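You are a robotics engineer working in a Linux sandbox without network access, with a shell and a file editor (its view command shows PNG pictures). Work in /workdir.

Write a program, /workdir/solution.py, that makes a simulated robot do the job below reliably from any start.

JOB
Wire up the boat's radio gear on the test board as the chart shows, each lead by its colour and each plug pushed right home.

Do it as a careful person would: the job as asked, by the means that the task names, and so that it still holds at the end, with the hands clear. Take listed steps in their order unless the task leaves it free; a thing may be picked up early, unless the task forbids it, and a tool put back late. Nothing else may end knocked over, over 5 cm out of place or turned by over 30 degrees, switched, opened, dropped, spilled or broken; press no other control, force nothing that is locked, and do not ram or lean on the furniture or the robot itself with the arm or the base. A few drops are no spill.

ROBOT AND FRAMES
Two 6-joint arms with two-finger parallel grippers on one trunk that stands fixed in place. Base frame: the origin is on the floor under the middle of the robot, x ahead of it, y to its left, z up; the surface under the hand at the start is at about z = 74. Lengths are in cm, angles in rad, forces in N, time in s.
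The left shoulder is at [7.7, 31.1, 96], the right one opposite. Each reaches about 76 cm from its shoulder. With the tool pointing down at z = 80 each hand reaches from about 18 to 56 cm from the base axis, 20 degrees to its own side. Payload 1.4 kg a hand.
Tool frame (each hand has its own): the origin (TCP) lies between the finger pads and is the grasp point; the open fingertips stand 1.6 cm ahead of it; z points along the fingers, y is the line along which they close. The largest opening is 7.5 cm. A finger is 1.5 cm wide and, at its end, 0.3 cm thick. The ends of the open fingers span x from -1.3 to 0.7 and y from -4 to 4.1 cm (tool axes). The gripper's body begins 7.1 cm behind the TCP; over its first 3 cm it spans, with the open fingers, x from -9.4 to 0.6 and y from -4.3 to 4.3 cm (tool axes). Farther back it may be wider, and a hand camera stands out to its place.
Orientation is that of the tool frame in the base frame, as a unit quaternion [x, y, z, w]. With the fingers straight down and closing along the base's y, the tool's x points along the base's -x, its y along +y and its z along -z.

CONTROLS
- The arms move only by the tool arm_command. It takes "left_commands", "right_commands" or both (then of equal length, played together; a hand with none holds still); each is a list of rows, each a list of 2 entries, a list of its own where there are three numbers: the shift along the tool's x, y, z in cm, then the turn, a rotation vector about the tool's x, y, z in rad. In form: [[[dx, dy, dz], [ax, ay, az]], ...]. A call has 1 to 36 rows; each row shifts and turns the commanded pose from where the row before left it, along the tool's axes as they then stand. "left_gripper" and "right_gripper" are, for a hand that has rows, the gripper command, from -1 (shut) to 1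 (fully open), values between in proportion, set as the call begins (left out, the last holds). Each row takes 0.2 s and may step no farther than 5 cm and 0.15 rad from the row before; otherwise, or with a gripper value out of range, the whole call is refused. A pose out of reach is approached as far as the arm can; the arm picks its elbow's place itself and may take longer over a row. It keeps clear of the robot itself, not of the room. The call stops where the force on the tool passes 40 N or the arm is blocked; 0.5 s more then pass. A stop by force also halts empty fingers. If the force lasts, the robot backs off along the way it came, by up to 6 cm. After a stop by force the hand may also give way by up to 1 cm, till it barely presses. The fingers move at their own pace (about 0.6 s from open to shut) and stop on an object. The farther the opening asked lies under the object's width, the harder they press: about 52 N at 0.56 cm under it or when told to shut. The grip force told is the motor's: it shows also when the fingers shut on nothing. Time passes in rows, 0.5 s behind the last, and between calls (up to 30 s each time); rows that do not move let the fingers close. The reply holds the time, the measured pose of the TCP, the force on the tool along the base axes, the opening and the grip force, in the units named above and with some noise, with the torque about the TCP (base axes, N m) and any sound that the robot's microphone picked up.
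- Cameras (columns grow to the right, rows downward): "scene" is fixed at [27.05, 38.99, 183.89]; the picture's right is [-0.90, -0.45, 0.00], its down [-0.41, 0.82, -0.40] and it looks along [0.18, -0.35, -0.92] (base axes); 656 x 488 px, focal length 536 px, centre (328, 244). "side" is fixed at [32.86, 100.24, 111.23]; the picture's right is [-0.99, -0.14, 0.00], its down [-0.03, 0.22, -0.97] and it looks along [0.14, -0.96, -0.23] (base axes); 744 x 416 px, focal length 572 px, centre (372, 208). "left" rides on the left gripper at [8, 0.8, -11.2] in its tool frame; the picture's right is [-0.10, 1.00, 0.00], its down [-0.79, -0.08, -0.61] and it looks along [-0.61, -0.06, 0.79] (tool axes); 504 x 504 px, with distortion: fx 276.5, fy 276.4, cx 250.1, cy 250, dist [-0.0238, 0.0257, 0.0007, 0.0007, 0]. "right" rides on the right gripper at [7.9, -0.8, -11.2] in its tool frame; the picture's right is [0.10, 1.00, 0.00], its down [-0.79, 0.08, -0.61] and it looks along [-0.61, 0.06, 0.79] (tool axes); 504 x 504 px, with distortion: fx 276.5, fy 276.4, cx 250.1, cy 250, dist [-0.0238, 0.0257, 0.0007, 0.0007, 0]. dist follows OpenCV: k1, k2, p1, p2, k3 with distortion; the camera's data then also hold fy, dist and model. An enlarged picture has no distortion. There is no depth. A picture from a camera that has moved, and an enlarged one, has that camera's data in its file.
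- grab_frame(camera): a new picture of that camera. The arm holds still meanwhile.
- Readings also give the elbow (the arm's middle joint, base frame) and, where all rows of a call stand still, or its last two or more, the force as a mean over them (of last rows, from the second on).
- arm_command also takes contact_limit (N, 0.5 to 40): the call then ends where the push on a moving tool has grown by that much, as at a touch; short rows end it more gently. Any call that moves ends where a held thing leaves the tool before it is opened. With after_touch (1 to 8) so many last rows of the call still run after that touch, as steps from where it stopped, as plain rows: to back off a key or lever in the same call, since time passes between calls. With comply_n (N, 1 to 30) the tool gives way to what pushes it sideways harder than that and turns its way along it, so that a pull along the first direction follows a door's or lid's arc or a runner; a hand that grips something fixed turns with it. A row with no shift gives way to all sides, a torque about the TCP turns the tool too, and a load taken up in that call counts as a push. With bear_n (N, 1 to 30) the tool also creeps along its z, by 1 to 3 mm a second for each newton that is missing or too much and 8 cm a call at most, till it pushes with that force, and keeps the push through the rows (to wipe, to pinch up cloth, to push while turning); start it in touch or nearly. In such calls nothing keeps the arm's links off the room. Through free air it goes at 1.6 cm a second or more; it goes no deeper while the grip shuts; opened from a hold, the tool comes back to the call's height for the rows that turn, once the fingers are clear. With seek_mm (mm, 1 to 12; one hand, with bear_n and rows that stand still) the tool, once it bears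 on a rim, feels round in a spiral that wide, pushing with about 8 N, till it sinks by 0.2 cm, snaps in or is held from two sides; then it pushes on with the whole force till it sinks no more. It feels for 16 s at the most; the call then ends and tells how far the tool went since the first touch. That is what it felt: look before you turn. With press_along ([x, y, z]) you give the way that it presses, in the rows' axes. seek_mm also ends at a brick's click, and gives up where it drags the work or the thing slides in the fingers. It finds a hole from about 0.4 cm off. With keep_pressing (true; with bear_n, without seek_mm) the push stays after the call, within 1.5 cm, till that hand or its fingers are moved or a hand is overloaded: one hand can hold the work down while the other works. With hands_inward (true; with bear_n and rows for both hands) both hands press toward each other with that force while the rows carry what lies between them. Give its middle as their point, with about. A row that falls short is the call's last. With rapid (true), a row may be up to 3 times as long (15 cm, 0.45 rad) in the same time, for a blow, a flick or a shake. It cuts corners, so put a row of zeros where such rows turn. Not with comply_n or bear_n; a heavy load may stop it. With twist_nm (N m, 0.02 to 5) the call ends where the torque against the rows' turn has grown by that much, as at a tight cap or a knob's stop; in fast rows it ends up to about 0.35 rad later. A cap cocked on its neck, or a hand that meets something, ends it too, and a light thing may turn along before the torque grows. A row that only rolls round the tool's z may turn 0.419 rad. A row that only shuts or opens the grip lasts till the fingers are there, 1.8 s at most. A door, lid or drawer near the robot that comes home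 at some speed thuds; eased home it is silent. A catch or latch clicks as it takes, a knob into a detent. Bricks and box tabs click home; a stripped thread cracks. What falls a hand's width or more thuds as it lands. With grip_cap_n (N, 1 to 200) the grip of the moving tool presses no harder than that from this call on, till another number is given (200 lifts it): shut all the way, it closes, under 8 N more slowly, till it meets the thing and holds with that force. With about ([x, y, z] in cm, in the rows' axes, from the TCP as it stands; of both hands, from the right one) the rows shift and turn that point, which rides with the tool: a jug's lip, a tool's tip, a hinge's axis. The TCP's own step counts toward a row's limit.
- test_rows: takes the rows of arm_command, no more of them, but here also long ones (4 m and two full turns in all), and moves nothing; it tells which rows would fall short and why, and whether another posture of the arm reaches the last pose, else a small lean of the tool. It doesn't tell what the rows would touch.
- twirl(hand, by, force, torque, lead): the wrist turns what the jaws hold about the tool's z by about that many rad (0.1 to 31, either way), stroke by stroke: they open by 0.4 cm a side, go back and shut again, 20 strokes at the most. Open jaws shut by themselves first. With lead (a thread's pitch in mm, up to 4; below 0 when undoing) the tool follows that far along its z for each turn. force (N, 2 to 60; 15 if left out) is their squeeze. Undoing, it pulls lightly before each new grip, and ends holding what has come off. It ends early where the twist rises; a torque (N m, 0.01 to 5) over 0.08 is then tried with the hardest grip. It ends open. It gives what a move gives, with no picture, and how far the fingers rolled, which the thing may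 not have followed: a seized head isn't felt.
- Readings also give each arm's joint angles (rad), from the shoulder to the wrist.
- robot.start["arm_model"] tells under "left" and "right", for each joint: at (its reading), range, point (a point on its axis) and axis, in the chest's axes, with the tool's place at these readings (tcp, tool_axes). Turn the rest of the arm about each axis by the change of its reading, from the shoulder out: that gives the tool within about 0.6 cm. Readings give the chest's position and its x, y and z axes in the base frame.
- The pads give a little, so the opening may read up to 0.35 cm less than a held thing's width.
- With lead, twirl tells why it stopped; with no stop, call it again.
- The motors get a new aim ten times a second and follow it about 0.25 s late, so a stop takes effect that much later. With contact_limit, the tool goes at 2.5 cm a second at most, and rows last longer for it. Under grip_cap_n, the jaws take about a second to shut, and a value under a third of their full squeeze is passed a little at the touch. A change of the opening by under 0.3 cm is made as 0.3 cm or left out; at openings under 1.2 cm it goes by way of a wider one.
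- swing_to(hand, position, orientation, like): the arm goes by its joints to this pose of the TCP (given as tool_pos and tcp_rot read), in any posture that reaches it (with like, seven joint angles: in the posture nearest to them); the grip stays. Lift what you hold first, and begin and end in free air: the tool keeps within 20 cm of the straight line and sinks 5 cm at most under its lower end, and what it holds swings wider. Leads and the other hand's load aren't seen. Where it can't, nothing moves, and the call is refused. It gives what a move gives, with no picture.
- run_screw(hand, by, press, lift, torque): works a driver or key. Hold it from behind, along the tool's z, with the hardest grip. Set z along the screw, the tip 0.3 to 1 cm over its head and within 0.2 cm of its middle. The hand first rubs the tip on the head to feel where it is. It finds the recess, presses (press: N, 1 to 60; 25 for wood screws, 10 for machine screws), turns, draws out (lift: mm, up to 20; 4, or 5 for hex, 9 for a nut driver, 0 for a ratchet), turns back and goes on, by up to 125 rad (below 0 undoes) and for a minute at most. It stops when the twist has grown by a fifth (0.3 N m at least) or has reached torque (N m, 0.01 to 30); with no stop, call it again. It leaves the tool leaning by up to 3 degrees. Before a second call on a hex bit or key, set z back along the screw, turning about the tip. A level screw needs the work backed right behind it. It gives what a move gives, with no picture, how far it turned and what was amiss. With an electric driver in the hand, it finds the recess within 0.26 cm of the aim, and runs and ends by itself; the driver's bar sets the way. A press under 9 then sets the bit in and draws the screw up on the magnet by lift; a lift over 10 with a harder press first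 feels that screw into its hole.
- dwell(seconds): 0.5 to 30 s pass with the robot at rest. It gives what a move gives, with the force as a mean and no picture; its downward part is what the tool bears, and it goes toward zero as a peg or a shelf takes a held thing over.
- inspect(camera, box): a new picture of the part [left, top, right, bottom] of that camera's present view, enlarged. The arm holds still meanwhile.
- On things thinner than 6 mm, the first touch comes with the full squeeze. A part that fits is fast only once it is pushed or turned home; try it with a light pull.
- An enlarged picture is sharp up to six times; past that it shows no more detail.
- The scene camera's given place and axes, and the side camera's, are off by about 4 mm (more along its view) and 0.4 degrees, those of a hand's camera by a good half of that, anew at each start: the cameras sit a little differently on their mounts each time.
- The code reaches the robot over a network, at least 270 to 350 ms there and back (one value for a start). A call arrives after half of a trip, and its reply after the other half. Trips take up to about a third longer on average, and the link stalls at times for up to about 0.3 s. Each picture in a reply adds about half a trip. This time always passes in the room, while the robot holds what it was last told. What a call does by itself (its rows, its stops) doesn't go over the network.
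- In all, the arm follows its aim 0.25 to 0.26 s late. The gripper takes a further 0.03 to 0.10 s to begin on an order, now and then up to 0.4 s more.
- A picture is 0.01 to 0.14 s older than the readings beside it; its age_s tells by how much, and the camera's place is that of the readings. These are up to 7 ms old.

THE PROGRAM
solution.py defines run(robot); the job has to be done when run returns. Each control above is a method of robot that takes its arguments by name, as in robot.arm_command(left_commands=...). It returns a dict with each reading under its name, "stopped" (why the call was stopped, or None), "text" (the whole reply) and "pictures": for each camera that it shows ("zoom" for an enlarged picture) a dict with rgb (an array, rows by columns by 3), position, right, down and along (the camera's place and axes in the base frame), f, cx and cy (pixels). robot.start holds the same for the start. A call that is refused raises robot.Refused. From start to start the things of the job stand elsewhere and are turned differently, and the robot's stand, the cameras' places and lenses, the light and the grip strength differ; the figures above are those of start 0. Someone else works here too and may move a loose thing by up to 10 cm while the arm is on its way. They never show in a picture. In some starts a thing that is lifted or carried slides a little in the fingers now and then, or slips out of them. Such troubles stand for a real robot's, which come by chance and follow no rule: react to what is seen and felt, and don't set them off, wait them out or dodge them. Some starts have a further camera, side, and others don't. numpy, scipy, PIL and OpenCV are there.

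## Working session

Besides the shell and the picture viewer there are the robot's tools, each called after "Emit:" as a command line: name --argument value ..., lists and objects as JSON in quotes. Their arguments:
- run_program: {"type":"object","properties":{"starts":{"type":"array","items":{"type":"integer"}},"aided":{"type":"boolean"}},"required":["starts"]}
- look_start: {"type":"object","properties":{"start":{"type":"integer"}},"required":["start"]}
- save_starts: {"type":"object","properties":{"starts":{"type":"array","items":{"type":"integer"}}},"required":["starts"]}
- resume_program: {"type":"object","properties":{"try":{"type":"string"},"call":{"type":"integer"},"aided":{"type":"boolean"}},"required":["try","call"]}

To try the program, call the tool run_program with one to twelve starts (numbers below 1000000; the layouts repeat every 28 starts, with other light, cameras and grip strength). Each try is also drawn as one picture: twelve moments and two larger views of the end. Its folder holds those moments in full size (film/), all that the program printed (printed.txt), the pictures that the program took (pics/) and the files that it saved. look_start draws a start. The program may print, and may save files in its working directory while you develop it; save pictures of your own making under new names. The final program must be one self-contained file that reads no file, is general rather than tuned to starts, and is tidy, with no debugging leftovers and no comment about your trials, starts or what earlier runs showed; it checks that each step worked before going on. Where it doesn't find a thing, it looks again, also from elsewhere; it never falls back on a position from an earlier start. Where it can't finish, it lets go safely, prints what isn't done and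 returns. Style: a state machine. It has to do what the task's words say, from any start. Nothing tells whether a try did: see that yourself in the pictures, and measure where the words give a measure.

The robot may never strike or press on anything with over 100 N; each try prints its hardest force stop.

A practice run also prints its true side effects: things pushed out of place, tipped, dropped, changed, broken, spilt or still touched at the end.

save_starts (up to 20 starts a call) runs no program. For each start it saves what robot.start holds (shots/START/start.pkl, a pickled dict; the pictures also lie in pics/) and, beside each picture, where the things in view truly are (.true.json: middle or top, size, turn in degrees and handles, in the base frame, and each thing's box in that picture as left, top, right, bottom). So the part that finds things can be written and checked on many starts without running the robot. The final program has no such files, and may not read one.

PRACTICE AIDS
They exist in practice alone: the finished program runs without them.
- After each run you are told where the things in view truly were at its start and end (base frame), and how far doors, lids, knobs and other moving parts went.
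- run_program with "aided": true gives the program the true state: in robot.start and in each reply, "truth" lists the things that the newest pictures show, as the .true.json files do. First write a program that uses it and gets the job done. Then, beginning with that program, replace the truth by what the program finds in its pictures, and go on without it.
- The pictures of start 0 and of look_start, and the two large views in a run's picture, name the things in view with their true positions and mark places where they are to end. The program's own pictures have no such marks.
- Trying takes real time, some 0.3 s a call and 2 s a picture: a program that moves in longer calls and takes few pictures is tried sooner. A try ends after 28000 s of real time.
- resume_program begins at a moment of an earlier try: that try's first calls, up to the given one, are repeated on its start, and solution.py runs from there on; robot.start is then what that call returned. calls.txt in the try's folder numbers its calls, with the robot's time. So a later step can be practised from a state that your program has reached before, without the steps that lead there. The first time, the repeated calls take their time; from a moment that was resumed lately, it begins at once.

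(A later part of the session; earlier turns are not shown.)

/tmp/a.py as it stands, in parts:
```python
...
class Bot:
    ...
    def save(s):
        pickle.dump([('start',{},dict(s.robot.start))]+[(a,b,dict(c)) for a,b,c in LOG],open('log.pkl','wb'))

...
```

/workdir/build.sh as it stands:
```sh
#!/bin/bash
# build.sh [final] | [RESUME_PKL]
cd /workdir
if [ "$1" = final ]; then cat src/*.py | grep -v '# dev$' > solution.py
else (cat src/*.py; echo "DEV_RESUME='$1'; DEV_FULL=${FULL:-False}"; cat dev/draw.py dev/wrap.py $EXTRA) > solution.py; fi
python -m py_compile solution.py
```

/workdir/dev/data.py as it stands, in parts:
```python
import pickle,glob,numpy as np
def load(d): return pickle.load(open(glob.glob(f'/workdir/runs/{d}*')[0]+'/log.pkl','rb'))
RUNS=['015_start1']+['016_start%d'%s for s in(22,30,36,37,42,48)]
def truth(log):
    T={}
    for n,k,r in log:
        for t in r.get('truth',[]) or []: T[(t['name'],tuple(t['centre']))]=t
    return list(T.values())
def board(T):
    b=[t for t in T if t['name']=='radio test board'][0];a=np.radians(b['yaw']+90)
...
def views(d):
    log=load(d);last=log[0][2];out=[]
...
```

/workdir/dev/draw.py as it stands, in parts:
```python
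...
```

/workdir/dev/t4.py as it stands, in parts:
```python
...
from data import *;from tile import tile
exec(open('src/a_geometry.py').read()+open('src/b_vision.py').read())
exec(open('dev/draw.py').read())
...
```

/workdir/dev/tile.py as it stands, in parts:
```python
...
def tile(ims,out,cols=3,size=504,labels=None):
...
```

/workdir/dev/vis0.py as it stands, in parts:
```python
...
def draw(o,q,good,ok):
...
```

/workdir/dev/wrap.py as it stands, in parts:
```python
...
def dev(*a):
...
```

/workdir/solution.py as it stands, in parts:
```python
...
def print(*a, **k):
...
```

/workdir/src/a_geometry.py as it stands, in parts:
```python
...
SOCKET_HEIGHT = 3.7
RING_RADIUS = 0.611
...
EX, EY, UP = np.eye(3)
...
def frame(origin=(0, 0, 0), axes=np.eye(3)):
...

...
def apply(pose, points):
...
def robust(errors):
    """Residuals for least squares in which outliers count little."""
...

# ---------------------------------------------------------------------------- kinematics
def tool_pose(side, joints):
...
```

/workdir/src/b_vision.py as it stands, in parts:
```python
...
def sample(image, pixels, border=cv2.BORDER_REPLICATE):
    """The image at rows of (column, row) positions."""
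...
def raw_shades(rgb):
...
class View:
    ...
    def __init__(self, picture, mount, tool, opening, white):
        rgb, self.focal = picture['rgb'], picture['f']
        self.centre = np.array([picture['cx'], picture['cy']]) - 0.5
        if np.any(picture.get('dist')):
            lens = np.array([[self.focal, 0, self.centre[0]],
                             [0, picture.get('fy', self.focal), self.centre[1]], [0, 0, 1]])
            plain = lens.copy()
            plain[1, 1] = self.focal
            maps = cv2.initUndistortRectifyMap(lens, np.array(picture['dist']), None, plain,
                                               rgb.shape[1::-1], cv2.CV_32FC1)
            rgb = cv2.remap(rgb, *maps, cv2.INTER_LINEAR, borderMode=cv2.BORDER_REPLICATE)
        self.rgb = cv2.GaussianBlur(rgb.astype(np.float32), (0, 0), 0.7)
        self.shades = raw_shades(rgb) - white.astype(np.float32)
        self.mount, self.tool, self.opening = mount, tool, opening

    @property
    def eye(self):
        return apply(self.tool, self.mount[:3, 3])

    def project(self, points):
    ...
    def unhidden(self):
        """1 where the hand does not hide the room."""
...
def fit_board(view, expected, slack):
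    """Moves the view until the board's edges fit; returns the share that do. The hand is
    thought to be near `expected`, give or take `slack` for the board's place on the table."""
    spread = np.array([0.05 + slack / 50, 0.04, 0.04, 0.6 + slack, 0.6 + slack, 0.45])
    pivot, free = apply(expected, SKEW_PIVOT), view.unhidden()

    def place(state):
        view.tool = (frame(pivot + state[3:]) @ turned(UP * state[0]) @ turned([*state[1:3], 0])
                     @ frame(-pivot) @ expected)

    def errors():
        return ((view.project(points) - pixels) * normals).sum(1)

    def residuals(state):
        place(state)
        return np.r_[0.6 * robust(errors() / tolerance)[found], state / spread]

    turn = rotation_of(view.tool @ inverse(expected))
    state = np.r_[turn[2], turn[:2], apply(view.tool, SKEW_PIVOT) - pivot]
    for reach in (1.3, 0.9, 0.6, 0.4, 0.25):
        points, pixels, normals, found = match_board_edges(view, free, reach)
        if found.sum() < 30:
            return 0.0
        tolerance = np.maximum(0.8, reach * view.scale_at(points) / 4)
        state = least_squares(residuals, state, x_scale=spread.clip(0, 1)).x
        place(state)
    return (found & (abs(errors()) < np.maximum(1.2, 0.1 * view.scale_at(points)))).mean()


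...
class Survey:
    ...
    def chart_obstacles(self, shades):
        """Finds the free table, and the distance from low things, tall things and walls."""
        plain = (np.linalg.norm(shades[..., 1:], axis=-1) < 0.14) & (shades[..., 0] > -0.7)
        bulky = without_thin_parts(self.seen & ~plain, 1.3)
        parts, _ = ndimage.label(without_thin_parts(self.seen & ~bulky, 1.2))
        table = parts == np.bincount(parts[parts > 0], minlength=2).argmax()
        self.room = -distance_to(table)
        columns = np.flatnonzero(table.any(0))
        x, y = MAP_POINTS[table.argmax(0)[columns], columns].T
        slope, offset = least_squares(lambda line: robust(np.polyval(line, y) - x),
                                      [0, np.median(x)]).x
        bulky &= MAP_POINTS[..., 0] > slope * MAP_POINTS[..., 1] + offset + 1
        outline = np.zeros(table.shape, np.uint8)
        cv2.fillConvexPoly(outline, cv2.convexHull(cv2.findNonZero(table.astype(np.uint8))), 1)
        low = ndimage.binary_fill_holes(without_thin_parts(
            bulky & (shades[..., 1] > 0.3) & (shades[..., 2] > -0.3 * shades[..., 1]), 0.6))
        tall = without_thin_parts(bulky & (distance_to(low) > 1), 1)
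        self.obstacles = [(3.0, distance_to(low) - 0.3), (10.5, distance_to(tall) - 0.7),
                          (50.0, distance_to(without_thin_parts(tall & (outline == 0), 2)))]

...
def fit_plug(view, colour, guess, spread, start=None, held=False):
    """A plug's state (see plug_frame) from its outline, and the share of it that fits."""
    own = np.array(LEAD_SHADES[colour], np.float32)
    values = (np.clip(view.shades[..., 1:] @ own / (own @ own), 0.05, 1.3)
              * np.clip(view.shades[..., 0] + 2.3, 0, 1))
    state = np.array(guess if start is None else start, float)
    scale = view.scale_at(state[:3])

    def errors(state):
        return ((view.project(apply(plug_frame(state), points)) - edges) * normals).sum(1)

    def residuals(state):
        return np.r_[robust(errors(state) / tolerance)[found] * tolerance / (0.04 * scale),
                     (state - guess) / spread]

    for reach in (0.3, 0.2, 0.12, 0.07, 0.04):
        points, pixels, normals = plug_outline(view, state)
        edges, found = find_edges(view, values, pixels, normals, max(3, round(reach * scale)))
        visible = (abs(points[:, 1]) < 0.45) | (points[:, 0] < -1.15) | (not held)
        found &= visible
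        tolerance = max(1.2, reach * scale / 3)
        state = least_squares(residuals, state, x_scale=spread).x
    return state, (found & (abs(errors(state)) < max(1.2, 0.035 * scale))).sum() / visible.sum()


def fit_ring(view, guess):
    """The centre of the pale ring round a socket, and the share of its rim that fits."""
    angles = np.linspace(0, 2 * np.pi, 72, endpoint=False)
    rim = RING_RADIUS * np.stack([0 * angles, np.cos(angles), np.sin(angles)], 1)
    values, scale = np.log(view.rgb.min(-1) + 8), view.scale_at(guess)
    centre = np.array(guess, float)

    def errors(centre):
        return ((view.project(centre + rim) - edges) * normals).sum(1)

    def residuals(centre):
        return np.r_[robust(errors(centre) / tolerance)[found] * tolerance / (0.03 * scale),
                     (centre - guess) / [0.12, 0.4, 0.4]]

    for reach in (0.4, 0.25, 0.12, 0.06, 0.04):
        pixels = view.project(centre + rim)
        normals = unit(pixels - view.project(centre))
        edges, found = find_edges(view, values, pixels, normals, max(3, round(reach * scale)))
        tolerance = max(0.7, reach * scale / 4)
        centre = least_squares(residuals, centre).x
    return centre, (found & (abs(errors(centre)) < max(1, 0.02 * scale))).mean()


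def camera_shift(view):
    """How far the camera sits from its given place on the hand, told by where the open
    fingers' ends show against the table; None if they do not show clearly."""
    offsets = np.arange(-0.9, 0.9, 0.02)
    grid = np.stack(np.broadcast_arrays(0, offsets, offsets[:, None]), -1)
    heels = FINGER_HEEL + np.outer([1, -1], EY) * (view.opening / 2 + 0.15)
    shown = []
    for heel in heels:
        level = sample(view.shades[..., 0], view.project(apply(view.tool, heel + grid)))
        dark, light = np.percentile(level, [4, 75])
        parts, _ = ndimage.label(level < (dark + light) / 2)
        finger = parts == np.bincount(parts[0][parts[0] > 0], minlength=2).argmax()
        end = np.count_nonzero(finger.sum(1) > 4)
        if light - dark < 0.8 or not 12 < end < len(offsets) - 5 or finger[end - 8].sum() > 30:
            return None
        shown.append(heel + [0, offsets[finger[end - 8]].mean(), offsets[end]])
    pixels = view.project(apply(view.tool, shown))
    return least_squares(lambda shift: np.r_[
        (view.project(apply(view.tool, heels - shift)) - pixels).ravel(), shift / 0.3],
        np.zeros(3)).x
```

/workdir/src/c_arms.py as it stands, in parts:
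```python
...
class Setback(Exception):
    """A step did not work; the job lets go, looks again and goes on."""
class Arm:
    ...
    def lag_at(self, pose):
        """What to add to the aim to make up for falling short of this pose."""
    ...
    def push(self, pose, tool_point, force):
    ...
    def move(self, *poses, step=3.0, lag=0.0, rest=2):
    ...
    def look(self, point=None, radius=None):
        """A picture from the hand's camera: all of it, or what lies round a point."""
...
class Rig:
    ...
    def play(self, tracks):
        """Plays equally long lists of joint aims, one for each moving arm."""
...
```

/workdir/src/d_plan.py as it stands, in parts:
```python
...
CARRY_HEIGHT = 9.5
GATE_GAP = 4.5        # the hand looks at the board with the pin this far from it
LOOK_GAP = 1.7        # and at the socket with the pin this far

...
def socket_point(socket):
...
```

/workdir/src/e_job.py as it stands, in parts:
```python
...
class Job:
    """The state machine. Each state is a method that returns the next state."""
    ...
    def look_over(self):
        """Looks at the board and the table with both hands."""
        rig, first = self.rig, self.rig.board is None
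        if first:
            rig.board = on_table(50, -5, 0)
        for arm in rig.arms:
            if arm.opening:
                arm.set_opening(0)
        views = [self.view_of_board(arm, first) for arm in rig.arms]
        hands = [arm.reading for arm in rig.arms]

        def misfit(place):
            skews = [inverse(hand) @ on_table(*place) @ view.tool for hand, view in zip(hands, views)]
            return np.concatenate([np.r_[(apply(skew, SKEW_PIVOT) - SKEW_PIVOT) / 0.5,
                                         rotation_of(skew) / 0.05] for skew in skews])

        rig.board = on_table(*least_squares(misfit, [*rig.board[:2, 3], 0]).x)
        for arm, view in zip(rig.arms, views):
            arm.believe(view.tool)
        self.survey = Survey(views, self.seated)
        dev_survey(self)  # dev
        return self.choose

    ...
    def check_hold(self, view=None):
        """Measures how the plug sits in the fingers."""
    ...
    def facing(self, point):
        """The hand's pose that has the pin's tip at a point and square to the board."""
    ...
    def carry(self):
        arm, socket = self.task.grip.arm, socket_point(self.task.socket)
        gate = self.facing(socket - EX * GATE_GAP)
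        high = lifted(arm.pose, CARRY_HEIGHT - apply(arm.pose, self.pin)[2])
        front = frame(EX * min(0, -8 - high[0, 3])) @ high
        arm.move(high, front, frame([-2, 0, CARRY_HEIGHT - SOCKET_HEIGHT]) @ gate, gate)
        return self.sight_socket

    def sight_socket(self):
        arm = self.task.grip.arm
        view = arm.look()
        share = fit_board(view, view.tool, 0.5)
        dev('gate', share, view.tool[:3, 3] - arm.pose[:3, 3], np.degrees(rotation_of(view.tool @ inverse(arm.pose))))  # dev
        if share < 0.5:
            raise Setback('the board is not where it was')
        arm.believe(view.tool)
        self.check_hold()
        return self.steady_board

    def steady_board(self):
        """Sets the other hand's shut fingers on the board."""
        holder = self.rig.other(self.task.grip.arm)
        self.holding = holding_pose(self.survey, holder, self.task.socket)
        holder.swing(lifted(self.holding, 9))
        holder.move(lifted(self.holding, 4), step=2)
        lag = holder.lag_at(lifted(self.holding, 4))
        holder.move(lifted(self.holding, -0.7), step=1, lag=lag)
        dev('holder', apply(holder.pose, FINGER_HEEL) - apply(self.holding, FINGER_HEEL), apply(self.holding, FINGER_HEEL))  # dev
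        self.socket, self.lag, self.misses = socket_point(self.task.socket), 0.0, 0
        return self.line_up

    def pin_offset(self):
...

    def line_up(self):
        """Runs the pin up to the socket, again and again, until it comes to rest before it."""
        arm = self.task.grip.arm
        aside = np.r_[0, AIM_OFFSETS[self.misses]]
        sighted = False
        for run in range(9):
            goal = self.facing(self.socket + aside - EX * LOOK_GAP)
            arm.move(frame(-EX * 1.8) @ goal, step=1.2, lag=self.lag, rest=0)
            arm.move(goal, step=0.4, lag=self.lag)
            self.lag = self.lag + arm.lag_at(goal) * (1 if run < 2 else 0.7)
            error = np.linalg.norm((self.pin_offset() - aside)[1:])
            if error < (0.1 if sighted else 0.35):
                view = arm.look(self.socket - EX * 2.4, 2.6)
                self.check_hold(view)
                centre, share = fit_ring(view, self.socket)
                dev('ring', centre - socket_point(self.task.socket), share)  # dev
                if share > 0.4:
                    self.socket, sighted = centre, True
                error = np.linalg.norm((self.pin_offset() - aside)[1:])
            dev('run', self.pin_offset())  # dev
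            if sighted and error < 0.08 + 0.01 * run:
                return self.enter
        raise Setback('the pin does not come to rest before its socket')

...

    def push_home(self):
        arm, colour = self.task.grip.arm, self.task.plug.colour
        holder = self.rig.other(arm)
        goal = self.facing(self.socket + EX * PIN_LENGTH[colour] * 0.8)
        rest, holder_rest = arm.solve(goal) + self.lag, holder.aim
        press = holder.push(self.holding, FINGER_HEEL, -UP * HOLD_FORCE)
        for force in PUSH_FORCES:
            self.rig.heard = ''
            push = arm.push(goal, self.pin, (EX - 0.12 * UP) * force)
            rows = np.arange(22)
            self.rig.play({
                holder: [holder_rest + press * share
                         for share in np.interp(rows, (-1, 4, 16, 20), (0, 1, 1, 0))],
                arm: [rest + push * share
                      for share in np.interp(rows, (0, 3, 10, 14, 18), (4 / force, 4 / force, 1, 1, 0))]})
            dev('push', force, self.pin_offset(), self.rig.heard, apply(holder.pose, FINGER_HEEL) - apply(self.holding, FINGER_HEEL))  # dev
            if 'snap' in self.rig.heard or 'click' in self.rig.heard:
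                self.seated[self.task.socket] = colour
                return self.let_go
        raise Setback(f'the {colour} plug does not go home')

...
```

```bash
cd /workdir; cat runs/018_start23/dev.txt | cut -c1-200; ls runs/018_start23 | head -30
```

```text
0 == look_over real 0 t 0.00
5 view left 0.75
8 view right 0.82
8 board [ 48.36 -14.78] 2.58 skews [-0.4  -0.21 -0.09 -0.2  -3.11 -3.2 ] [-0.    0.27 -0.17 -0.46 -0.74  0.41]
8 plugs y(-14.8,-25.0,-96|1.30) y(-9.2,15.6,78|1.29) b(-7.8,-20.0,-96|1.22) b(-4.0,16.2,84|1.25) g(-9.6,32.0,174|1.26) r(-14.6,-30.8,-174|1.29) r(21.8,-29.4,0|1.19) seated []
8 == choose real 9 t 11.10
8 TASK yellow [-14.8 -25. ] -96.00 right [35.  0.  0.] False 3.20 cost 0.04 socket -22.80 None
8 == take real 9 t 11.10
14 camera shift [-0.02  0.04 -0.  ]
14 hover 1.30 [ 0.34 -0.28  0.24] [-1.41  0.8 ] 0.87
15 above [-0.01  0.15  0.13]
16 down [-0.06 -0.05 -0.1 ] [-1.1, 2.5, 8.6]
17 shut [ 0.25 -0.11 -0.1 ] 1.10
19 hold [0. 0. 0.] [0. 0.] 0.33 1.09
19 !! take: the plug does not show in the fingers
19 == recover real 20 t 31.60
23 == look_over real 25 t 40.20
28 view left 0.83
31 view right 0.80
31 board [ 48.26 -14.79] 3.07 skews [-0.34 -0.18 -0.07  0.61 -2.15 -3.4 ] [ 0.01  0.17 -0.25 -0.38 -0.67  0.03]
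31 plugs y(-15.8,-24.8,-96|1.26) y(-9.4,15.8,84|1.21) b(-7.8,-20.0,-96|1.21) b(-3.8,16.6,78|1.26) g(-9.4,32.2,174|1.20) r(-14.8,-30.8,-174|1.25) seated []
31 == choose real 31 t 50.70
31 TASK yellow [-15.8 -24.8] -96.00 right [35.  0.  0.] False 3.20 cost 0.04 socket -22.80 None
31 == take real 32 t 50.70
37 camera shift [-0.02 -0.02  0.03]
37 hover 1.30 [ 0.07 -0.06  0.33] [-2.53  0.21] 0.87
38 above [-0.01  0.06  0.05]
39 down [-0.04  0.04 -0.11] [-0.9, 0.7, 6.2]
40 shut [ 0.21 -0.08 -0.13] 1.09
42 hold [ 0. -0.  0.] [0. 0.] 0.50 1.09
42 == carry real 42 t 70.80
43 == sight_socket real 48 t 76.80
44 gate 0.61 [ 0.61  0.53 -0.38] [-1.11 -1.81 -2.53]
45 hold [-0. -0. -0.] [0. 0.] 0.36 1.10
45 == steady_board real 50 t 76.80
48 holder [-0.11 -0.35 -0.09] [ 2.   -0.97  7.  ]
48 == line_up real 55 t 84.50
50 run [-1.92 -0.42  0.51]
53 hold [ 0. -0.  0.] [0. 0.] 0.38 1.09
53 ring [-0.   -0.27  0.18] 0.14
53 run [-1.72 -0.14  0.02]
56 hold [ 0. -0.  0.] [0. 0.] 0.31 1.09
56 !! line_up: the plug does not show in the fingers
56 == recover real 67 t 95.80
60 == look_over real 73 t 104.60
65 view left 0.82
68 view right 0.82
68 board [ 48.09 -14.62] 3.03 skews [-0.33 -0.06 -0.15  0.93 -1.81 -3.57] [ 0.06  0.09  0.1  -1.12 -1.19 -0.3 ]
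68 plugs y(-7.0,-27.8,-48|1.26) y(-10.6,10.6,72|1.23) b(-7.8,-20.0,-96|1.21) b(-3.8,16.6,78|1.25) g(-9.4,32.0,174|1.21) r(-14.8,-30.8,-180|1.23) seated []
68 == choose real 78 t 114.50
68 TASK yellow [ -7.  -27.8] -48.00 right [35.  0.  0.] False 3.20 cost 0.26 socket -22.80 None
68 == take real 79 t 114.50
74 camera shift [-0.08  0.03  0.04]
74 hover 1.30 [-0.05  0.17  0.06] [-2.16 -0.56] 0.86
75 above [ 0.1  -0.09  0.13]
76 down [-0.08 -0.1  -0.21] [-4.3, 0.3, 9.2]
77 shut [ 0.35 -0.1  -0.18] 1.07
79 hold [0. 0. 0.] [-0.  0.] 0.67 1.07
79 == carry real 89 t 134.50
80 == sight_socket real 93 t 139.20
81 gate 0.51 [0.09 0.26 0.03] [-1.41 -1.38 -2.21]
82 hold [0. 0. 0.] [0. 0.] 0.43 1.07
82 == steady_board real 95 t 139.20
85 holder [-0.03 -0.43 -0.05] [ 2.   -0.97  7.  ]
85 == line_up real 100 t 146.80
87 run [-1.8  -0.48  0.53]
90 hold [0. 0. 0.] [0. 0.] 0.36 1.07
90 ring [ 0.04  0.23 -0.12] 0.62
90 run [-1.74 -0.21  0.1 ]
92 run [-1.99  0.12 -0.13]
95 hold [-0.  0. -0.] [-0. -0.] 0.38 1.07
95 ring [ 0.08  0.19 -0.1 ] 0.56
95 run [-1.78  0.06  0.  ]
95 == enter real 118 t 161.60
96 enter -0.90 [-0.58  0.09  0.18] [-2.7, 0.7, 0.9]
97 enter -0.40 [-0.19  0.06  0.09] [-3.8, 0.3, 0.6]
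98 enter 0.10 [-0.14  0.01  0.05] [-4.5, -0.3, 1.6]
99 enter 0.60 [-0.1   0.01  0.01] [-7.0, -0.9, 4.9]
100 feel [0.23 0.03 0.09] [-7.2, -1.0, 3.2]
100 == line_up real 129 t 172.20
103 hold [-0.  0. -0.] [-0. -0.] 0.48 1.07
103 ring [ 0.1   0.2  -0.11] 0.61
103 run [-1.55 -0.08  0.06]
105 run [-1.78  0.07  0.  ]
107 run [-1.64  0.04  0.3 ]
109 run [-1.71  0.05  0.25]
112 hold [-0.  0. -0.] [-0. -0.] 0.33 1.07
112 !! line_up: the plug does not show in the fingers
112 == recover real 153 t 191.80
116 == look_over real 160 t 200.80
121 view left 0.85
124 view right 0.81
124 board [ 47.77 -14.64] 3.35 skews [-0.28  0.05 -0.04  1.32 -1.47 -3.65] [ 0.09 -0.04  0.07 -1.28 -0.95 -0.66]
124 plugs y(-10.4,10.6,66|1.24) y(-6.0,-26.0,-36|1.24) b(-7.8,-20.0,-96|1.21) b(-3.8,16.6,78|1.26) g(-9.4,32.0,174|1.25) r(-14.6,-30.8,-174|1.25) seated []
124 == choose real 167 t 210.80
124 END real 167
calls.txt
dev.txt
film
film.png
log.pkl
map00.png
map01.png
map02.png
map03.png
pics
printed.txt
solution.py
state0.pkl
state116.pkl
state23.pkl
state60.pkl
```

```bash
cd /workdir; python - <<'E'
import re
s=open('src/a_geometry.py').read()
s=s.replace('''# ---------------------------------------------------------------------------- kinematics''','''def best_fit(residuals, start, scale=1.0):
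    """Least squares from a start, for unknowns that may be off by about `scale`."""
    start = np.asarray(start, float)
    step = least_squares(lambda step: residuals(start + step * scale), np.zeros(len(start))).x
    return start + step * scale


# ---------------------------------------------------------------------------- kinematics''')
open('src/a_geometry.py','w').write(s)
s=open('src/b_vision.py').read()
s=s.replace("least_squares(residuals, state, x_scale=spread.clip(0, 1)).x","best_fit(residuals, state, spread.clip(0, 1))").replace("least_squares(residuals, state, x_scale=spread).x","best_fit(residuals, state, spread)").replace("least_squares(residuals, centre).x","best_fit(residuals, centre, 0.3)")
s=s.replace("""least_squares(lambda line: robust(np.polyval(line, y) - x),
                                      [0, np.median(x)]).x""","""best_fit(lambda line: robust(np.polyval(line, y) - x), [0, np.median(x)])""")
s=s.replace("""least_squares(lambda shift: np.r_[
        (view.project(apply(view.tool, heels - shift)) - pixels).ravel(), shift / 0.3],
        np.zeros(3)).x""","""best_fit(lambda shift: np.r_[
        (view.project(apply(view.tool, heels - shift)) - pixels).ravel(), shift / 0.3], np.zeros(3))""")
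open('src/b_vision.py','w').write(s)
s=open('src/e_job.py').read()
s=s.replace("least_squares(misfit, [*rig.board[:2, 3], 0]).x","best_fit(misfit, [*rig.board[:2, 3], 0])")
open('src/e_job.py','w').write(s)
E
cat > dev/replay.py <<'E'
"""capture(run) replays a run's own solution.py against its log; returns [(call, fn, view-state, args, kw, result)]"""
import sys,os,glob,pickle,copy,io,contextlib
sys.path.insert(0,'/workdir/dev')
from data import load
from tile import tile
def current():
    G={'__name__':'cur'};sys.modules['cur']=type(sys)('cur');G=sys.modules['cur'].__dict__
    exec(''.join(open(f).read() for f in sorted(glob.glob('/workdir/src/*.py')))+open('/workdir/dev/draw.py').read(),G);G['np'].set_printoptions(precision=2,suppress=True,linewidth=220);return G
def capture(run,names=('fit_plug','fit_ring','fit_board','camera_shift')):
    d=glob.glob(f'/workdir/runs/{run}*')[0];log=load(run);cwd=os.getcwd();os.makedirs('/tmp/rp',exist_ok=True);os.chdir('/tmp/rp')
    sys.modules['old']=type(sys)('old');G=sys.modules['old'].__dict__;exec(open(d+'/solution.py').read(),G);out=[];n=[0]
    class Ref(Exception): pass
    class R:
        start=log[0][2];Refused=Ref
        def __getattr__(s,name):
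            def f(**k):
                n[0]+=1
                if n[0]>=len(log) or log[n[0]][0]!=name: raise KeyboardInterrupt
                return log[n[0]][2]
            return f
    def wrap(name):
        f=G[name]
        def g(view,*a,**k):
            st=dict(view.__dict__);st['rgb']=st['rgb'].astype('f2');st['shades']=st['shades'].astype('f2');r=f(view,*a,**k);out.append((n[0],name,st,a,k,r));return r
        G[name]=g
    for x in names: wrap(x)
    G['dev_survey']=G['dev_state']=lambda *a:0
    try:
        with contextlib.redirect_stdout(io.StringIO()): G['run'](R())
    except KeyboardInterrupt: pass
    os.chdir(cwd);return out
def cached(run):
    f=f'/tmp/cap_{run}.pkl'
    if not os.path.exists(f): pickle.dump(capture(run),open(f,'wb'))
    return pickle.load(open(f,'rb'))
def view_of(G,st):
    v=object.__new__(G['View']);v.__dict__.update(st);v.rgb=v.rgb.astype('f4');v.shades=v.shades.astype('f4');return v
def dots(im,px,c,r=1.2):
    import cv2
    for p in px: cv2.circle(im,(int(p[0]*16),int(p[1]*16)),int(r*16),c,-1,cv2.LINE_AA,4)
def refit(G,rec,gain=1.5):
    np=G['np'];n,name,st,a,k,r0=rec;v=view_of(G,st);im=np.clip(v.rgb*gain,0,255).astype('u1');r=G[name](v,*a,**k)
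    if name=='fit_plug': dots(im,G['plug_outline'](v,r[0])[1],(0,255,255))
    if name=='fit_ring': t=np.arange(36)/36*6.283;dots(im,v.project(r[0]+G['RING_RADIUS']*np.stack([0*t,np.cos(t),np.sin(t)],1)),(0,255,255))
    if name=='fit_board':
        P,q,nn,ok=G['match_board_edges'](v,v.unhidden(),.25);dots(im,v.project(P[~ok]),(255,0,255),.8);dots(im,v.project(P[ok]),(0,255,0),.8)
    return r,im,v
E
python - <<'E'
import sys;sys.path.insert(0,'dev')
from replay import *
G=current();C=cached('018');ims=[];lab=[]
for rec in C:
    if rec[0] in(14,19,44,45,53,81,90,112) and rec[1]!='camera_shift':
        r,im,v=refit(G,rec);print(rec[0],rec[1],r);ims.append(im);lab.append(f'{rec[0]} {rec[1]}')
tile(ims[:9],'v/t.png',3,504,lab)
E
```

```text
14 fit_plug (array([-14.46, -25.29,   0.84,  -1.7 ,   0.01]), np.float64(0.868421052631579))
19 fit_plug (array([-0.03,  0.  ,  0.02,  0.  ,  0.05]), np.float64(0.7380952380952381))
44 fit_board 0.6099290780141844
45 fit_plug (array([-0.16,  0.02, -0.  , -0.  ,  0.02]), np.float64(0.7380952380952381))
53 fit_plug (array([-0.17,  0.02, -0.01, -0.  ,  0.02]), np.float64(0.8095238095238095))
53 fit_ring (array([ -0.  , -23.07,   3.89]), np.float64(0.125))
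81 fit_board 0.5063291139240507
90 fit_plug (array([-0.14,  0.09,  0.  ,  0.  ,  0.01]), np.float64(0.8095238095238095))
90 fit_ring (array([  0.04, -22.57,   3.58]), np.float64(0.625))
112 fit_plug (array([-0.2 ,  0.05, -0.  ,  0.  ,  0.  ]), np.float64(0.8095238095238095))
```

View /workdir/v/t.png

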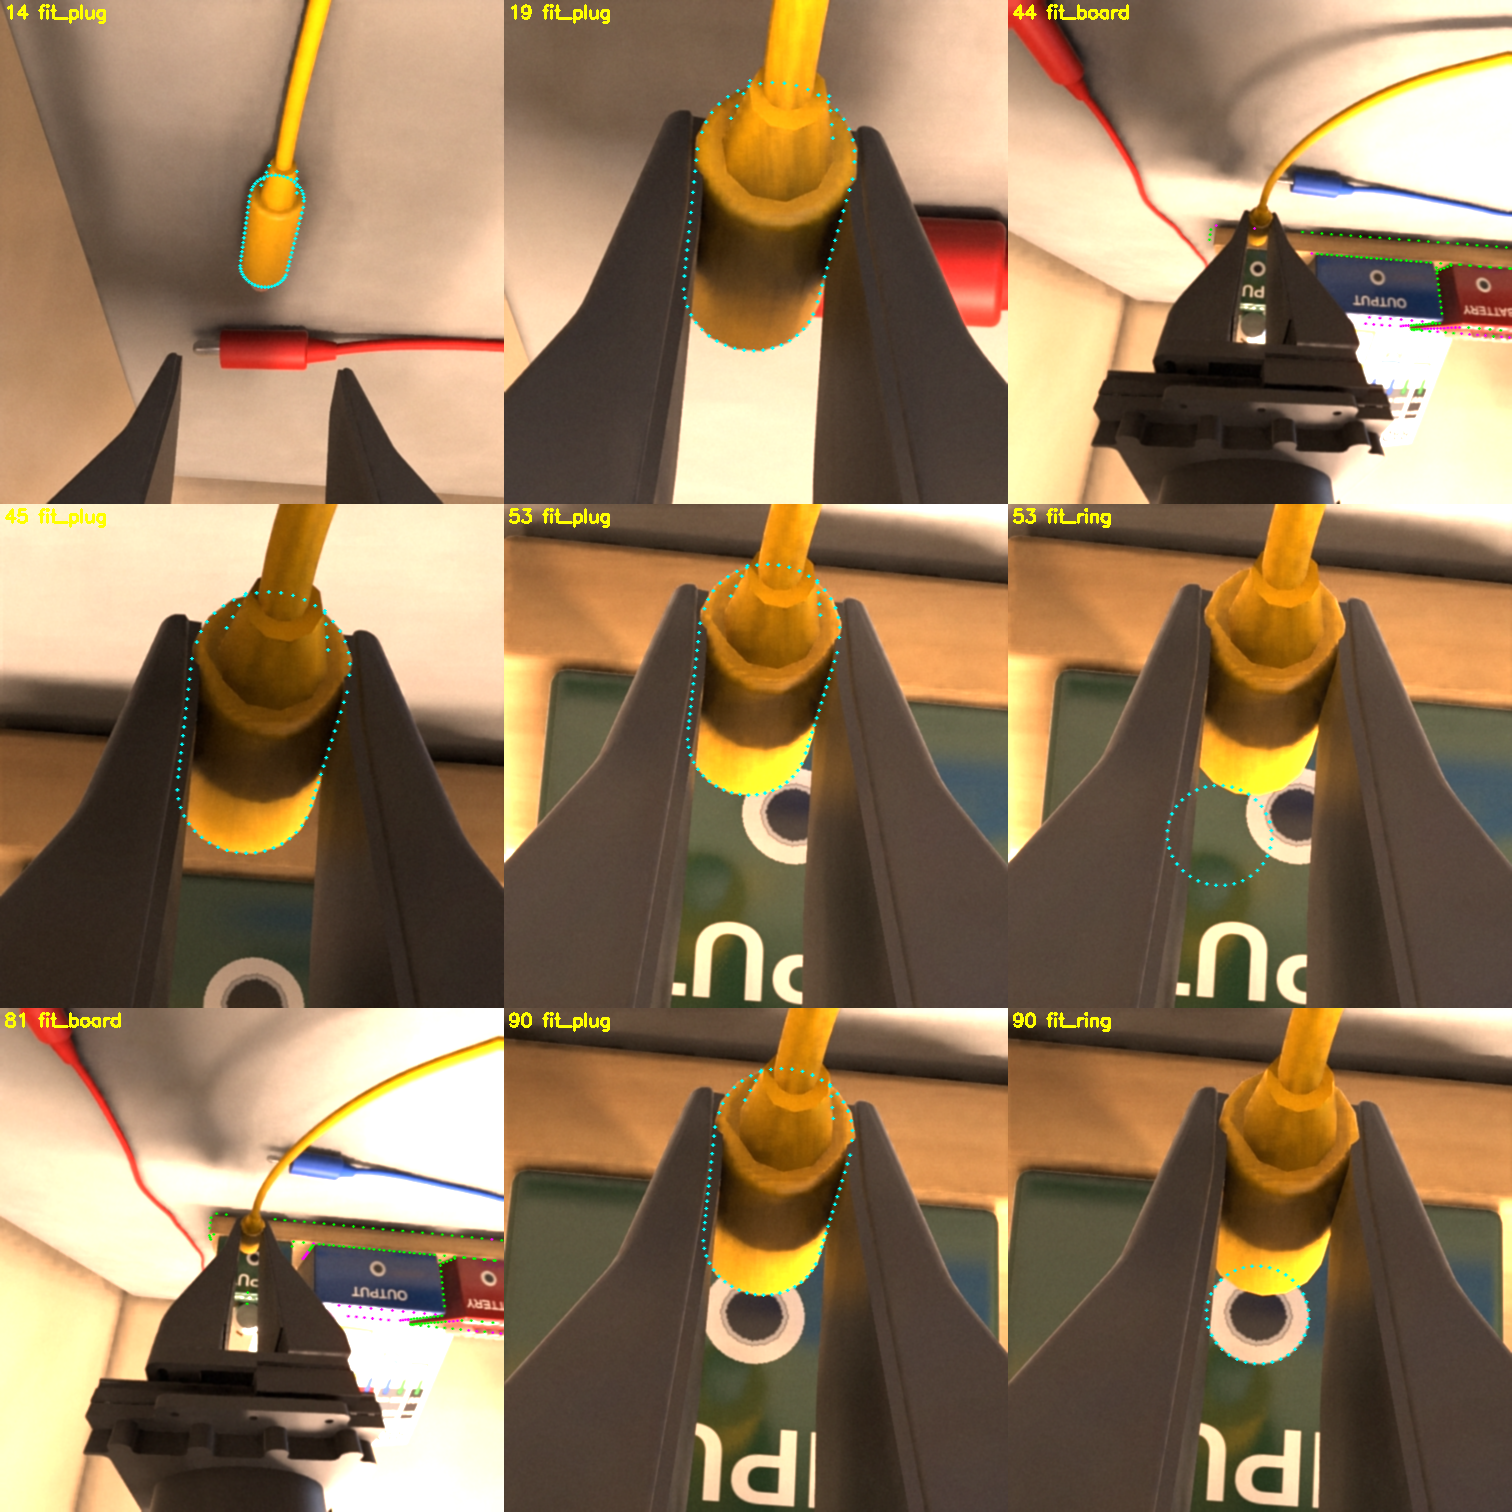

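```bash
cd /workdir; python - <<'E'
s=open('src/b_vision.py').read()
s=s.replace("""        self.shades = raw_shades(rgb) - white.astype(np.float32)
""","""        self.shades = raw_shades(rgb) - white.astype(np.float32)
        upper = self.shades[:len(rgb) * 2 // 5]
        plain = upper[np.linalg.norm(upper[..., 1:], axis=-1) < 0.1, 0]
        self.shades[..., 0] -= (np.percentile(plain, 65) if len(plain) > upper[..., 0].size / 5
                                else np.percentile(self.shades[..., 0], 90))
""")
s=s.replace('''def fit_ring(view, guess):''','''def search_ring(view, guess, span):
    """Where, within `span` of the guess, the board's face looks most like a socket's ring."""
    offsets = np.arange(-span - 0.85, span + 0.86, 0.05)
    grid = np.stack(np.broadcast_arrays(0, offsets, offsets[:, None]), -1)
    face = sample(np.log(view.rgb.min(-1) + 8), view.project(guess + grid))
    radii = np.hypot(*np.mgrid[-17:18, -17:18]) * 0.05
    scores = cv2.matchTemplate(face, ((radii > 0.3) & (radii < RING_RADIUS)).astype(np.float32),
                               cv2.TM_CCOEFF_NORMED)
    row, column = np.unravel_index(scores.argmax(), scores.shape)
    return guess + grid[row + 17, column + 17]


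def fit_ring(view, guess):''')
s=s.replace("for reach in (0.4, 0.25, 0.12, 0.06, 0.04):","for reach in (0.25, 0.15, 0.1, 0.06, 0.04):")
open('src/b_vision.py','w').write(s)
s=open('src/d_plan.py').read()
s=s.replace("""GATE_GAP = 4.5        # the hand looks at the board with the pin this far from it
LOOK_GAP = 1.7        # and at the socket with the pin this far""","""GATE_GAP = 5.0        # the hand looks at the board with the pin this far from it
RUN_UP_GAP = 2.6      # the pin is lined up in runs from this far before the socket
READY_GAP = 0.7       # to this far""")
open('src/d_plan.py','w').write(s)
s=open('src/e_job.py').read()
s=s.replace("""        gate = self.facing(socket - EX * GATE_GAP)
""","""        gate = self.facing([-GATE_GAP, self.task.socket, CARRY_HEIGHT])
""").replace("arm.move(high, front, frame([-2, 0, CARRY_HEIGHT - SOCKET_HEIGHT]) @ gate, gate)","arm.move(high, front, gate)").replace("""        arm, socket = self.task.grip.arm, socket_point(self.task.socket)
""","""        arm = self.task.grip.arm
""")
a=s.index("    def line_up(self):");b=s.index("    def push_home(self):")
s=s[:a]+'''    def sight(self, span):
        """Measures the plug in the fingers and the socket's ring in one picture."""
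        view = self.task.grip.arm.look(self.socket - EX * 2.0, 2.2 + span)
        self.check_hold(view)
        centre, share = fit_ring(view, search_ring(view, self.socket, span) if span else self.socket)
        dev('ring', centre - socket_point(self.task.socket), share)  # dev
        if share > 0.2:
            self.socket = centre
        return share

    def approach(self):
        arm = self.task.grip.arm
        for span in (0.9, 0.9, 1.3):
            goal = self.facing(self.socket - EX * RUN_UP_GAP)
            arm.move(frame(-EX * 1.5) @ goal, step=1.5, lag=self.lag, rest=0)
            arm.move(goal, step=0.5, lag=self.lag)
            self.lag = self.lag + arm.lag_at(goal)
            dev('first', self.pin_offset())  # dev
            if self.sight(span) > 0.55:
                return self.line_up
        raise Setback('the socket does not show')

    def line_up(self):
        """Runs the pin up to the socket, again and again, until it comes to rest before it."""
        arm = self.task.grip.arm
        aside = np.r_[0, AIM_OFFSETS[self.misses]]
        sighted = False
        for run in range(10):
            goal = self.facing(self.socket + aside - EX * READY_GAP)
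            arm.move(frame(EX * (READY_GAP - RUN_UP_GAP)) @ goal, step=1, lag=self.lag, rest=1)
            arm.move(goal, step=0.3, lag=self.lag)
            self.lag = self.lag + arm.lag_at(goal) * (0.9 if run < 2 else 0.6)
            if not sighted and np.linalg.norm((self.pin_offset() - aside)[1:]) < 0.25:
                self.sight(0)
                sighted = True
            dev('run', self.pin_offset())  # dev
            if sighted and np.linalg.norm((self.pin_offset() - aside)[1:]) < 0.06 + 0.01 * run:
                return self.enter
        raise Setback('the pin does not come to rest before its socket')

    def feel(self, aside):
        """Moves the pin on with a light push; how far beyond the face it gets."""
        arm = self.task.grip.arm
        goal = self.facing(self.socket + aside + EX * 0.5)
        arm.move(goal, step=0.2, lag=self.lag)
        dev('enter', self.pin_offset(), self.rig.reply[arm.side + '_contact_force'])  # dev
        self.rig.play({arm: [arm.aim + arm.push(goal, self.pin, EX * force)
                             for force in (1, 2, 3, 4, 5, 5, 5)]})
        dev('feel', self.pin_offset(), self.rig.reply[arm.side + '_contact_force'])  # dev
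        return self.pin_offset()[0]

    def enter(self):
        if self.feel(np.r_[0, AIM_OFFSETS[self.misses]]) > 0.35:
            return self.push_home
        self.misses += 1
        if self.misses == len(AIM_OFFSETS):
            raise Setback('the pin does not find its socket')
        return self.line_up

'''+s[b:]
s=s.replace("""0.0, 0
        return self.line_up""","""0.0, 0
        return self.approach""")
open('src/e_job.py','w').write(s)
E
cat > dev/x_capture.py <<'E'
def enter(self):
    global AIM_OFFSETS
    res=[]
    for off in [(0,0),(0,.15),(0,-.15),(.15,0),(-.15,0),(0,.3),(0,-.3),(.3,0),(-.3,0)]:
        AIM_OFFSETS=[off];self.line_up();a=self.pin_offset();d=self.feel(np.r_[0,off]);res.append(np.r_[a,self.pin_offset()])
    for r in res: dev('CAP',r)
    AIM_OFFSETS=[(0,0)];self.line_up();self.feel(np.zeros(3));self.rounds+=5
    return self.push_home
Job.enter=enter
E
EXTRA=dev/x_capture.py ./build.sh
```

```text
(no output)
```

Emit:
run_program --starts '[23]'

```text
start 23: the program ran to its end; ended at 717 s after 346 calls; force stops 0; side effects: none; picture: runs/019_start23/film.png
truly, at the start (base frame, cm): green lead middle [54.6, 15.6, 74.2]; green plug middle [36.3, 16.3, 74.6], turned 88.0 degrees; green plug middle [72.9, 14.9, 74.6], turned -92.0 degrees; blue lead middle [42.2, -17.3, 74.2]; blue plug middle [43.0, 1.0, 74.6], turned -2.0 degrees; blue plug middle [41.4, -35.6, 74.6], turned 178.0 degrees; yellow lead middle [36.4, -20.2, 74.2]; yellow plug middle [38.0, 0.4, 74.6], turned -4.0 degrees; yellow plug middle [34.9, -40.7, 74.6], turned 176.0 degrees; red lead middle [52.9, -44.6, 74.2]; red plug middle [34.9, -46.5, 74.6], turned 96.0 degrees; red plug middle [70.9, -42.9, 74.6], turned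 -84.0 degrees; radio test board middle [52.9, -14.7, 80.2], turned -86.0 degrees; scrap tray middle [38.5, 26.0, 75.4], turned -90.0 degrees
truly, at the end (base frame, cm): green lead middle [54.6, 15.6, 74.2]; green plug middle [36.3, 16.3, 74.6], turned 88.0 degrees; green plug middle [72.9, 14.9, 74.6], turned -92.0 degrees; blue lead middle [42.2, -17.3, 74.2]; blue plug middle [43.0, 1.0, 74.6], turned -2.0 degrees; blue plug middle [41.4, -35.6, 74.6], turned 178.0 degrees; yellow lead middle [38.6, -26.2, 75.7]; yellow plug middle [46.9, -14.3, 77.7], turned -86.0 degrees; yellow plug middle [48.8, -37.8, 77.7], turned -86.0 degrees; red lead middle [52.9, -44.6, 74.2]; red plug middle [34.9, -46.5, 74.6], turned 96.0 degrees; red plug middle [70.9, -42.9, 74.6], turned -84.0 degrees; scrap tray middle [38.5, 26.0, 75.4], turned -90.0 degrees; radio test board middle [53.4, -14.6, 80.2], turned -85.0 degrees
```

```bash
cd /workdir; grep -v -E ' (run|enter|feel|hold|ring) ' runs/019_start23/dev.txt | cut -c1-170; grep -E ' (hold|ring) ' runs/019_start23/dev.txt | cut -c1-170 | head -24; grep -E ' (run) ' runs/019_start23/dev.txt | head -20 | tr '\n' ' '
```

```text
0 == look_over real 0 t 0.00
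5 view left 0.77
8 view right 0.83
8 board [ 48.3  -14.76] 2.68 skews [-0.37 -0.19 -0.04 -0.06 -2.85 -3.23] [ 0.    0.25 -0.2  -0.48 -0.65  0.28]
8 plugs y(-14.8,-25.0,-96|1.29) y(-9.2,15.6,78|1.28) b(-7.8,-20.0,-96|1.24) b(-3.8,16.4,78|1.25) g(-9.6,32.0,174|1.27) r(-14.6,-30.8,-174|1.29) r(21.8,-29.4,0|1.20) seate
8 == choose real 8 t 11.20
8 TASK yellow [-14.8 -25. ] -96.00 right [35.  0.  0.] False 3.20 cost 0.04 socket -22.80 None
8 == take real 9 t 11.20
14 camera shift [-0.06  0.03 -0.01]
14 hover 1.30 [ 0.33 -0.27  0.26] [-1.32  0.76] 0.87
15 above [-0.06  0.03  0.09]
16 down [-0.08  0.06 -0.09] [-1.1, 2.2, 7.4]
17 shut [ 0.24 -0.05 -0.11] 1.07
19 == carry real 20 t 32.10
20 == sight_socket real 24 t 37.50
21 gate 0.54 [ 0.12  0.15 -0.19] [-0.89 -1.09 -0.83]
22 == steady_board real 26 t 37.50
25 holder [-0.05 -0.41 -0.13] [ 2.   -0.97  7.  ]
25 == approach real 30 t 45.20
27 first [-2.95 -0.25  0.3 ]
28 == line_up real 36 t 49.10
160 CAP [-0.66 -0.02  0.06  0.26  0.07  0.16]
160 CAP [-0.79  0.03  0.14  0.19  0.05  0.25]
160 CAP [-0.74 -0.06 -0.14  0.1   0.07  0.21]
160 CAP [-0.62  0.17  0.03  0.22  0.01  0.18]
160 CAP [-0.75 -0.18 -0.02 -0.04 -0.06 -0.08]
160 CAP [-0.75  0.06  0.31  0.21  0.04  0.27]
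160 CAP [-0.77  0.02 -0.39  0.08  0.02 -0.01]
160 CAP [-0.78  0.4  -0.02 -0.04  0.36 -0.11]
160 CAP [-0.69 -0.35  0.03  0.11  0.02  0.15]
173 == push_home real 384 t 354.50
174 push 13 [ 0.33 -0.    0.11]  [ 1.08 -0.6  -0.11]
175 push 17 [0.39 0.01 0.11]  [ 1.18 -0.62 -0.13]
176 heard snap
176 push 21 [ 1.5  -0.13  0.11] snap [ 1.23 -0.71 -0.13]
176 == let_go real 402 t 372.90
180 == look_over real 407 t 380.50
184 view left 0.82
187 view right 0.83
187 board [ 48.53 -14.7 ] 4.41 skews [-0.34 -0.09 -0.12  1.   -1.87 -3.76] [ 0.05  0.08 -0.02 -0.74 -1.06 -0.38]
187 plugs y(-10.8,11.0,66|1.24) b(-4.0,16.6,78|1.27) g(-9.4,32.4,174|1.21) r(-15.8,-30.4,-180|1.26) seated [-22.8]
187 == choose real 414 t 388.50
187 TASK yellow [-10.8  11. ] 66.00 right [35.  0.  0.] False 3.20 cost 0.08 socket 0.75 None
187 == take real 414 t 388.50
193 camera shift None
193 hover 1.30 [-0.43 -0.03  0.08] [4.58 1.76] 0.87
194 above [ 0.07 -0.2   0.24]
195 above [-0.07  0.16 -0.05]
196 down [-0.05 -0.07 -0.02] [-2.7, -3.1, 9.5]
197 shut [-0.06  0.13 -0.02] 1.10
199 == carry real 426 t 410.90
200 == sight_socket real 431 t 415.60
201 gate 0.61 [0.23 0.12 0.01] [-0.55  0.54  0.44]
202 == steady_board real 433 t 415.60
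205 holder [-0.08 -0.1  -0.16] [ 2.   23.05  7.05]
205 == approach real 438 t 423.10
207 first [-3.26  0.13  0.22]
208 == line_up real 443 t 426.70
316 CAP [-0.68 -0.01  0.01 -0.09 -0.31 -0.28]
316 CAP [-0.64  0.05  0.17  0.16 -0.07  0.21]
316 CAP [-0.63  0.03 -0.1   0.29 -0.06  0.14]
316 CAP [-0.55  0.05  0.04  0.21 -0.02  0.16]
316 CAP [-0.59 -0.14  0.07  0.21 -0.08  0.18]
316 CAP [-0.9   0.03  0.29  0.17 -0.08  0.24]
316 CAP [-0.66  0.03 -0.39  0.27 -0.1   0.16]
316 CAP [-0.65  0.25  0.07  0.23 -0.01  0.13]
316 CAP [-0.68 -0.33  0.01  0.33 -0.1   0.09]
333 == push_home real 716 t 689.80
334 push 13 [0.38 0.01 0.06]  [ 0.33 -0.08 -0.16]
335 heard snap
335 push 17 [0.81 0.02 0.05] snap [ 0.33 -0.07 -0.16]
335 == let_go real 726 t 700.40
339 == look_over real 732 t 708.00
343 view left 0.78
346 view right 0.78
346 board [ 48.91 -14.82] 3.77 skews [-0.34 -0.31 -0.2   0.88 -2.08 -3.17] [ 0.    0.26 -0.18 -0.26 -0.67  0.47]
346 plugs b(-4.2,15.4,78|1.16) g(-9.4,32.4,174|1.21) r(-15.8,-30.4,-180|1.26) seated [-22.8, 0.75]
346 == choose real 737 t 716.20
346 END real 737
19 hold [0.06 0.01 0.02] [-0.06  3.56] 0.83 1.07
22 hold [-0.08  0.03  0.01] [-0.15  3.62] 0.83 1.07
28 hold [-0.1   0.03  0.01] [-0.06  3.58] 0.86 1.07
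28 ring [ 0.01  0.38 -0.09] 0.71
33 hold [-0.05  0.06  0.01] [0.03 3.45] 0.83 1.07
33 ring [ 0.01  0.46 -0.13] 0.44
44 hold [-0.05  0.06  0.01] [0.03 3.47] 0.83 1.07
44 ring [ 0.02  0.42 -0.14] 0.49
55 hold [-0.06  0.02  0.02] [-0.08  4.67] 0.86 1.07
55 ring [ 0.01  0.38 -0.14] 0.42
64 hold [-0.21  0.03  0.01] [0.11 3.75] 0.86 1.07
64 ring [ 0.03  0.38 -0.17] 0.49
83 hold [-0.07  0.02  0.02] [-0.05  4.8 ] 0.86 1.08
83 ring [ 0.02  0.43 -0.11] 0.42
100 hold [-0.16  0.07  0.01] [-0.13  4.84] 0.83 1.09
100 ring [ 0.02  0.44 -0.14] 0.61
109 hold [-0.06  0.05  0.02] [-0.1   5.19] 0.86 1.09
109 ring [ 0.04  0.42 -0.13] 0.47
124 hold [-0.12  0.06  0.02] [-0.03  3.94] 0.83 1.09
124 ring [ 0.06  0.4  -0.15] 0.51
139 hold [-0.13  0.05  0.01] [-0.11  3.95] 0.86 1.09
139 ring [ 0.07  0.46 -0.15] 0.40
156 hold [-0.11  0.05  0.02] [-0.03  4.18] 0.83 1.09
156 ring [ 0.09  0.44 -0.11] 0.40
30 run [-0.43 -0.31  0.2 ] 33 run [-0.65  0.04  0.09] 35 run [-0.85  0.11 -0.06] 37 run [-0.87  0.11 -0.09] 39 run [-0.89  0.12 -0.13] 41 run [-0.63  0.04  0.06] 44 run [-0.86  0.13 -0.12] 46 run [-0.61  0.01  0.1 ] 48 run [-0.89  0.04 -0.12] 50 run [-0.66 -0.02  0.06] 55 run [-0.61  0.01  0.22] 57 run [-0.58  0.02  0.51] 59 run [-0.79  0.03  0.14] 64 run [-0.71  0.08 -0.1 ] 66 run [-1.06 -0.06 -0.44] 68 run [-0.88 -0.08 -0.35] 70 run [-0.81 -0.09 -0.31] 72 run [-0.6  -0.15 -0.05] 74 run [-0.62 -0.12 -0.05] 76 run [-0.97 -0.01 -0.32] 
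```

```bash
cd /workdir; grep -E ' (ring) ' runs/019_start23/dev.txt | tail -12 | head -3; python - <<'E'
import sys;sys.path.insert(0,'dev')
from replay import *
import cv2,numpy as np
from PIL import Image
G=current();C=cached('019');ims=[];lab=[]
for rec in C:
    if rec[0] in(21,201) and rec[1]=='fit_board':
        r,im,v=refit(G,rec,1.);print(rec[0],rec[1],r);ims.append(cv2.resize(im[40:300],None,fx=1.6,fy=1.6))
a=np.hstack(ims);b=np.hstack([cv2.resize(np.array(Image.open(f'runs/019_start23/map0{i}.png')),(ims[0].shape[1],418)) for i in(1,2)])
Image.fromarray(np.vstack([a,b])).save('v/t.png')
E
```

```text
208 ring [ 0.   -0.08 -0.06] 0.67
213 ring [ 0.   -0.04 -0.11] 0.49
218 ring [ 0.   -0.05 -0.14] 0.51
21 fit_board 0.5435684647302904
201 fit_board 0.6071428571428571
```

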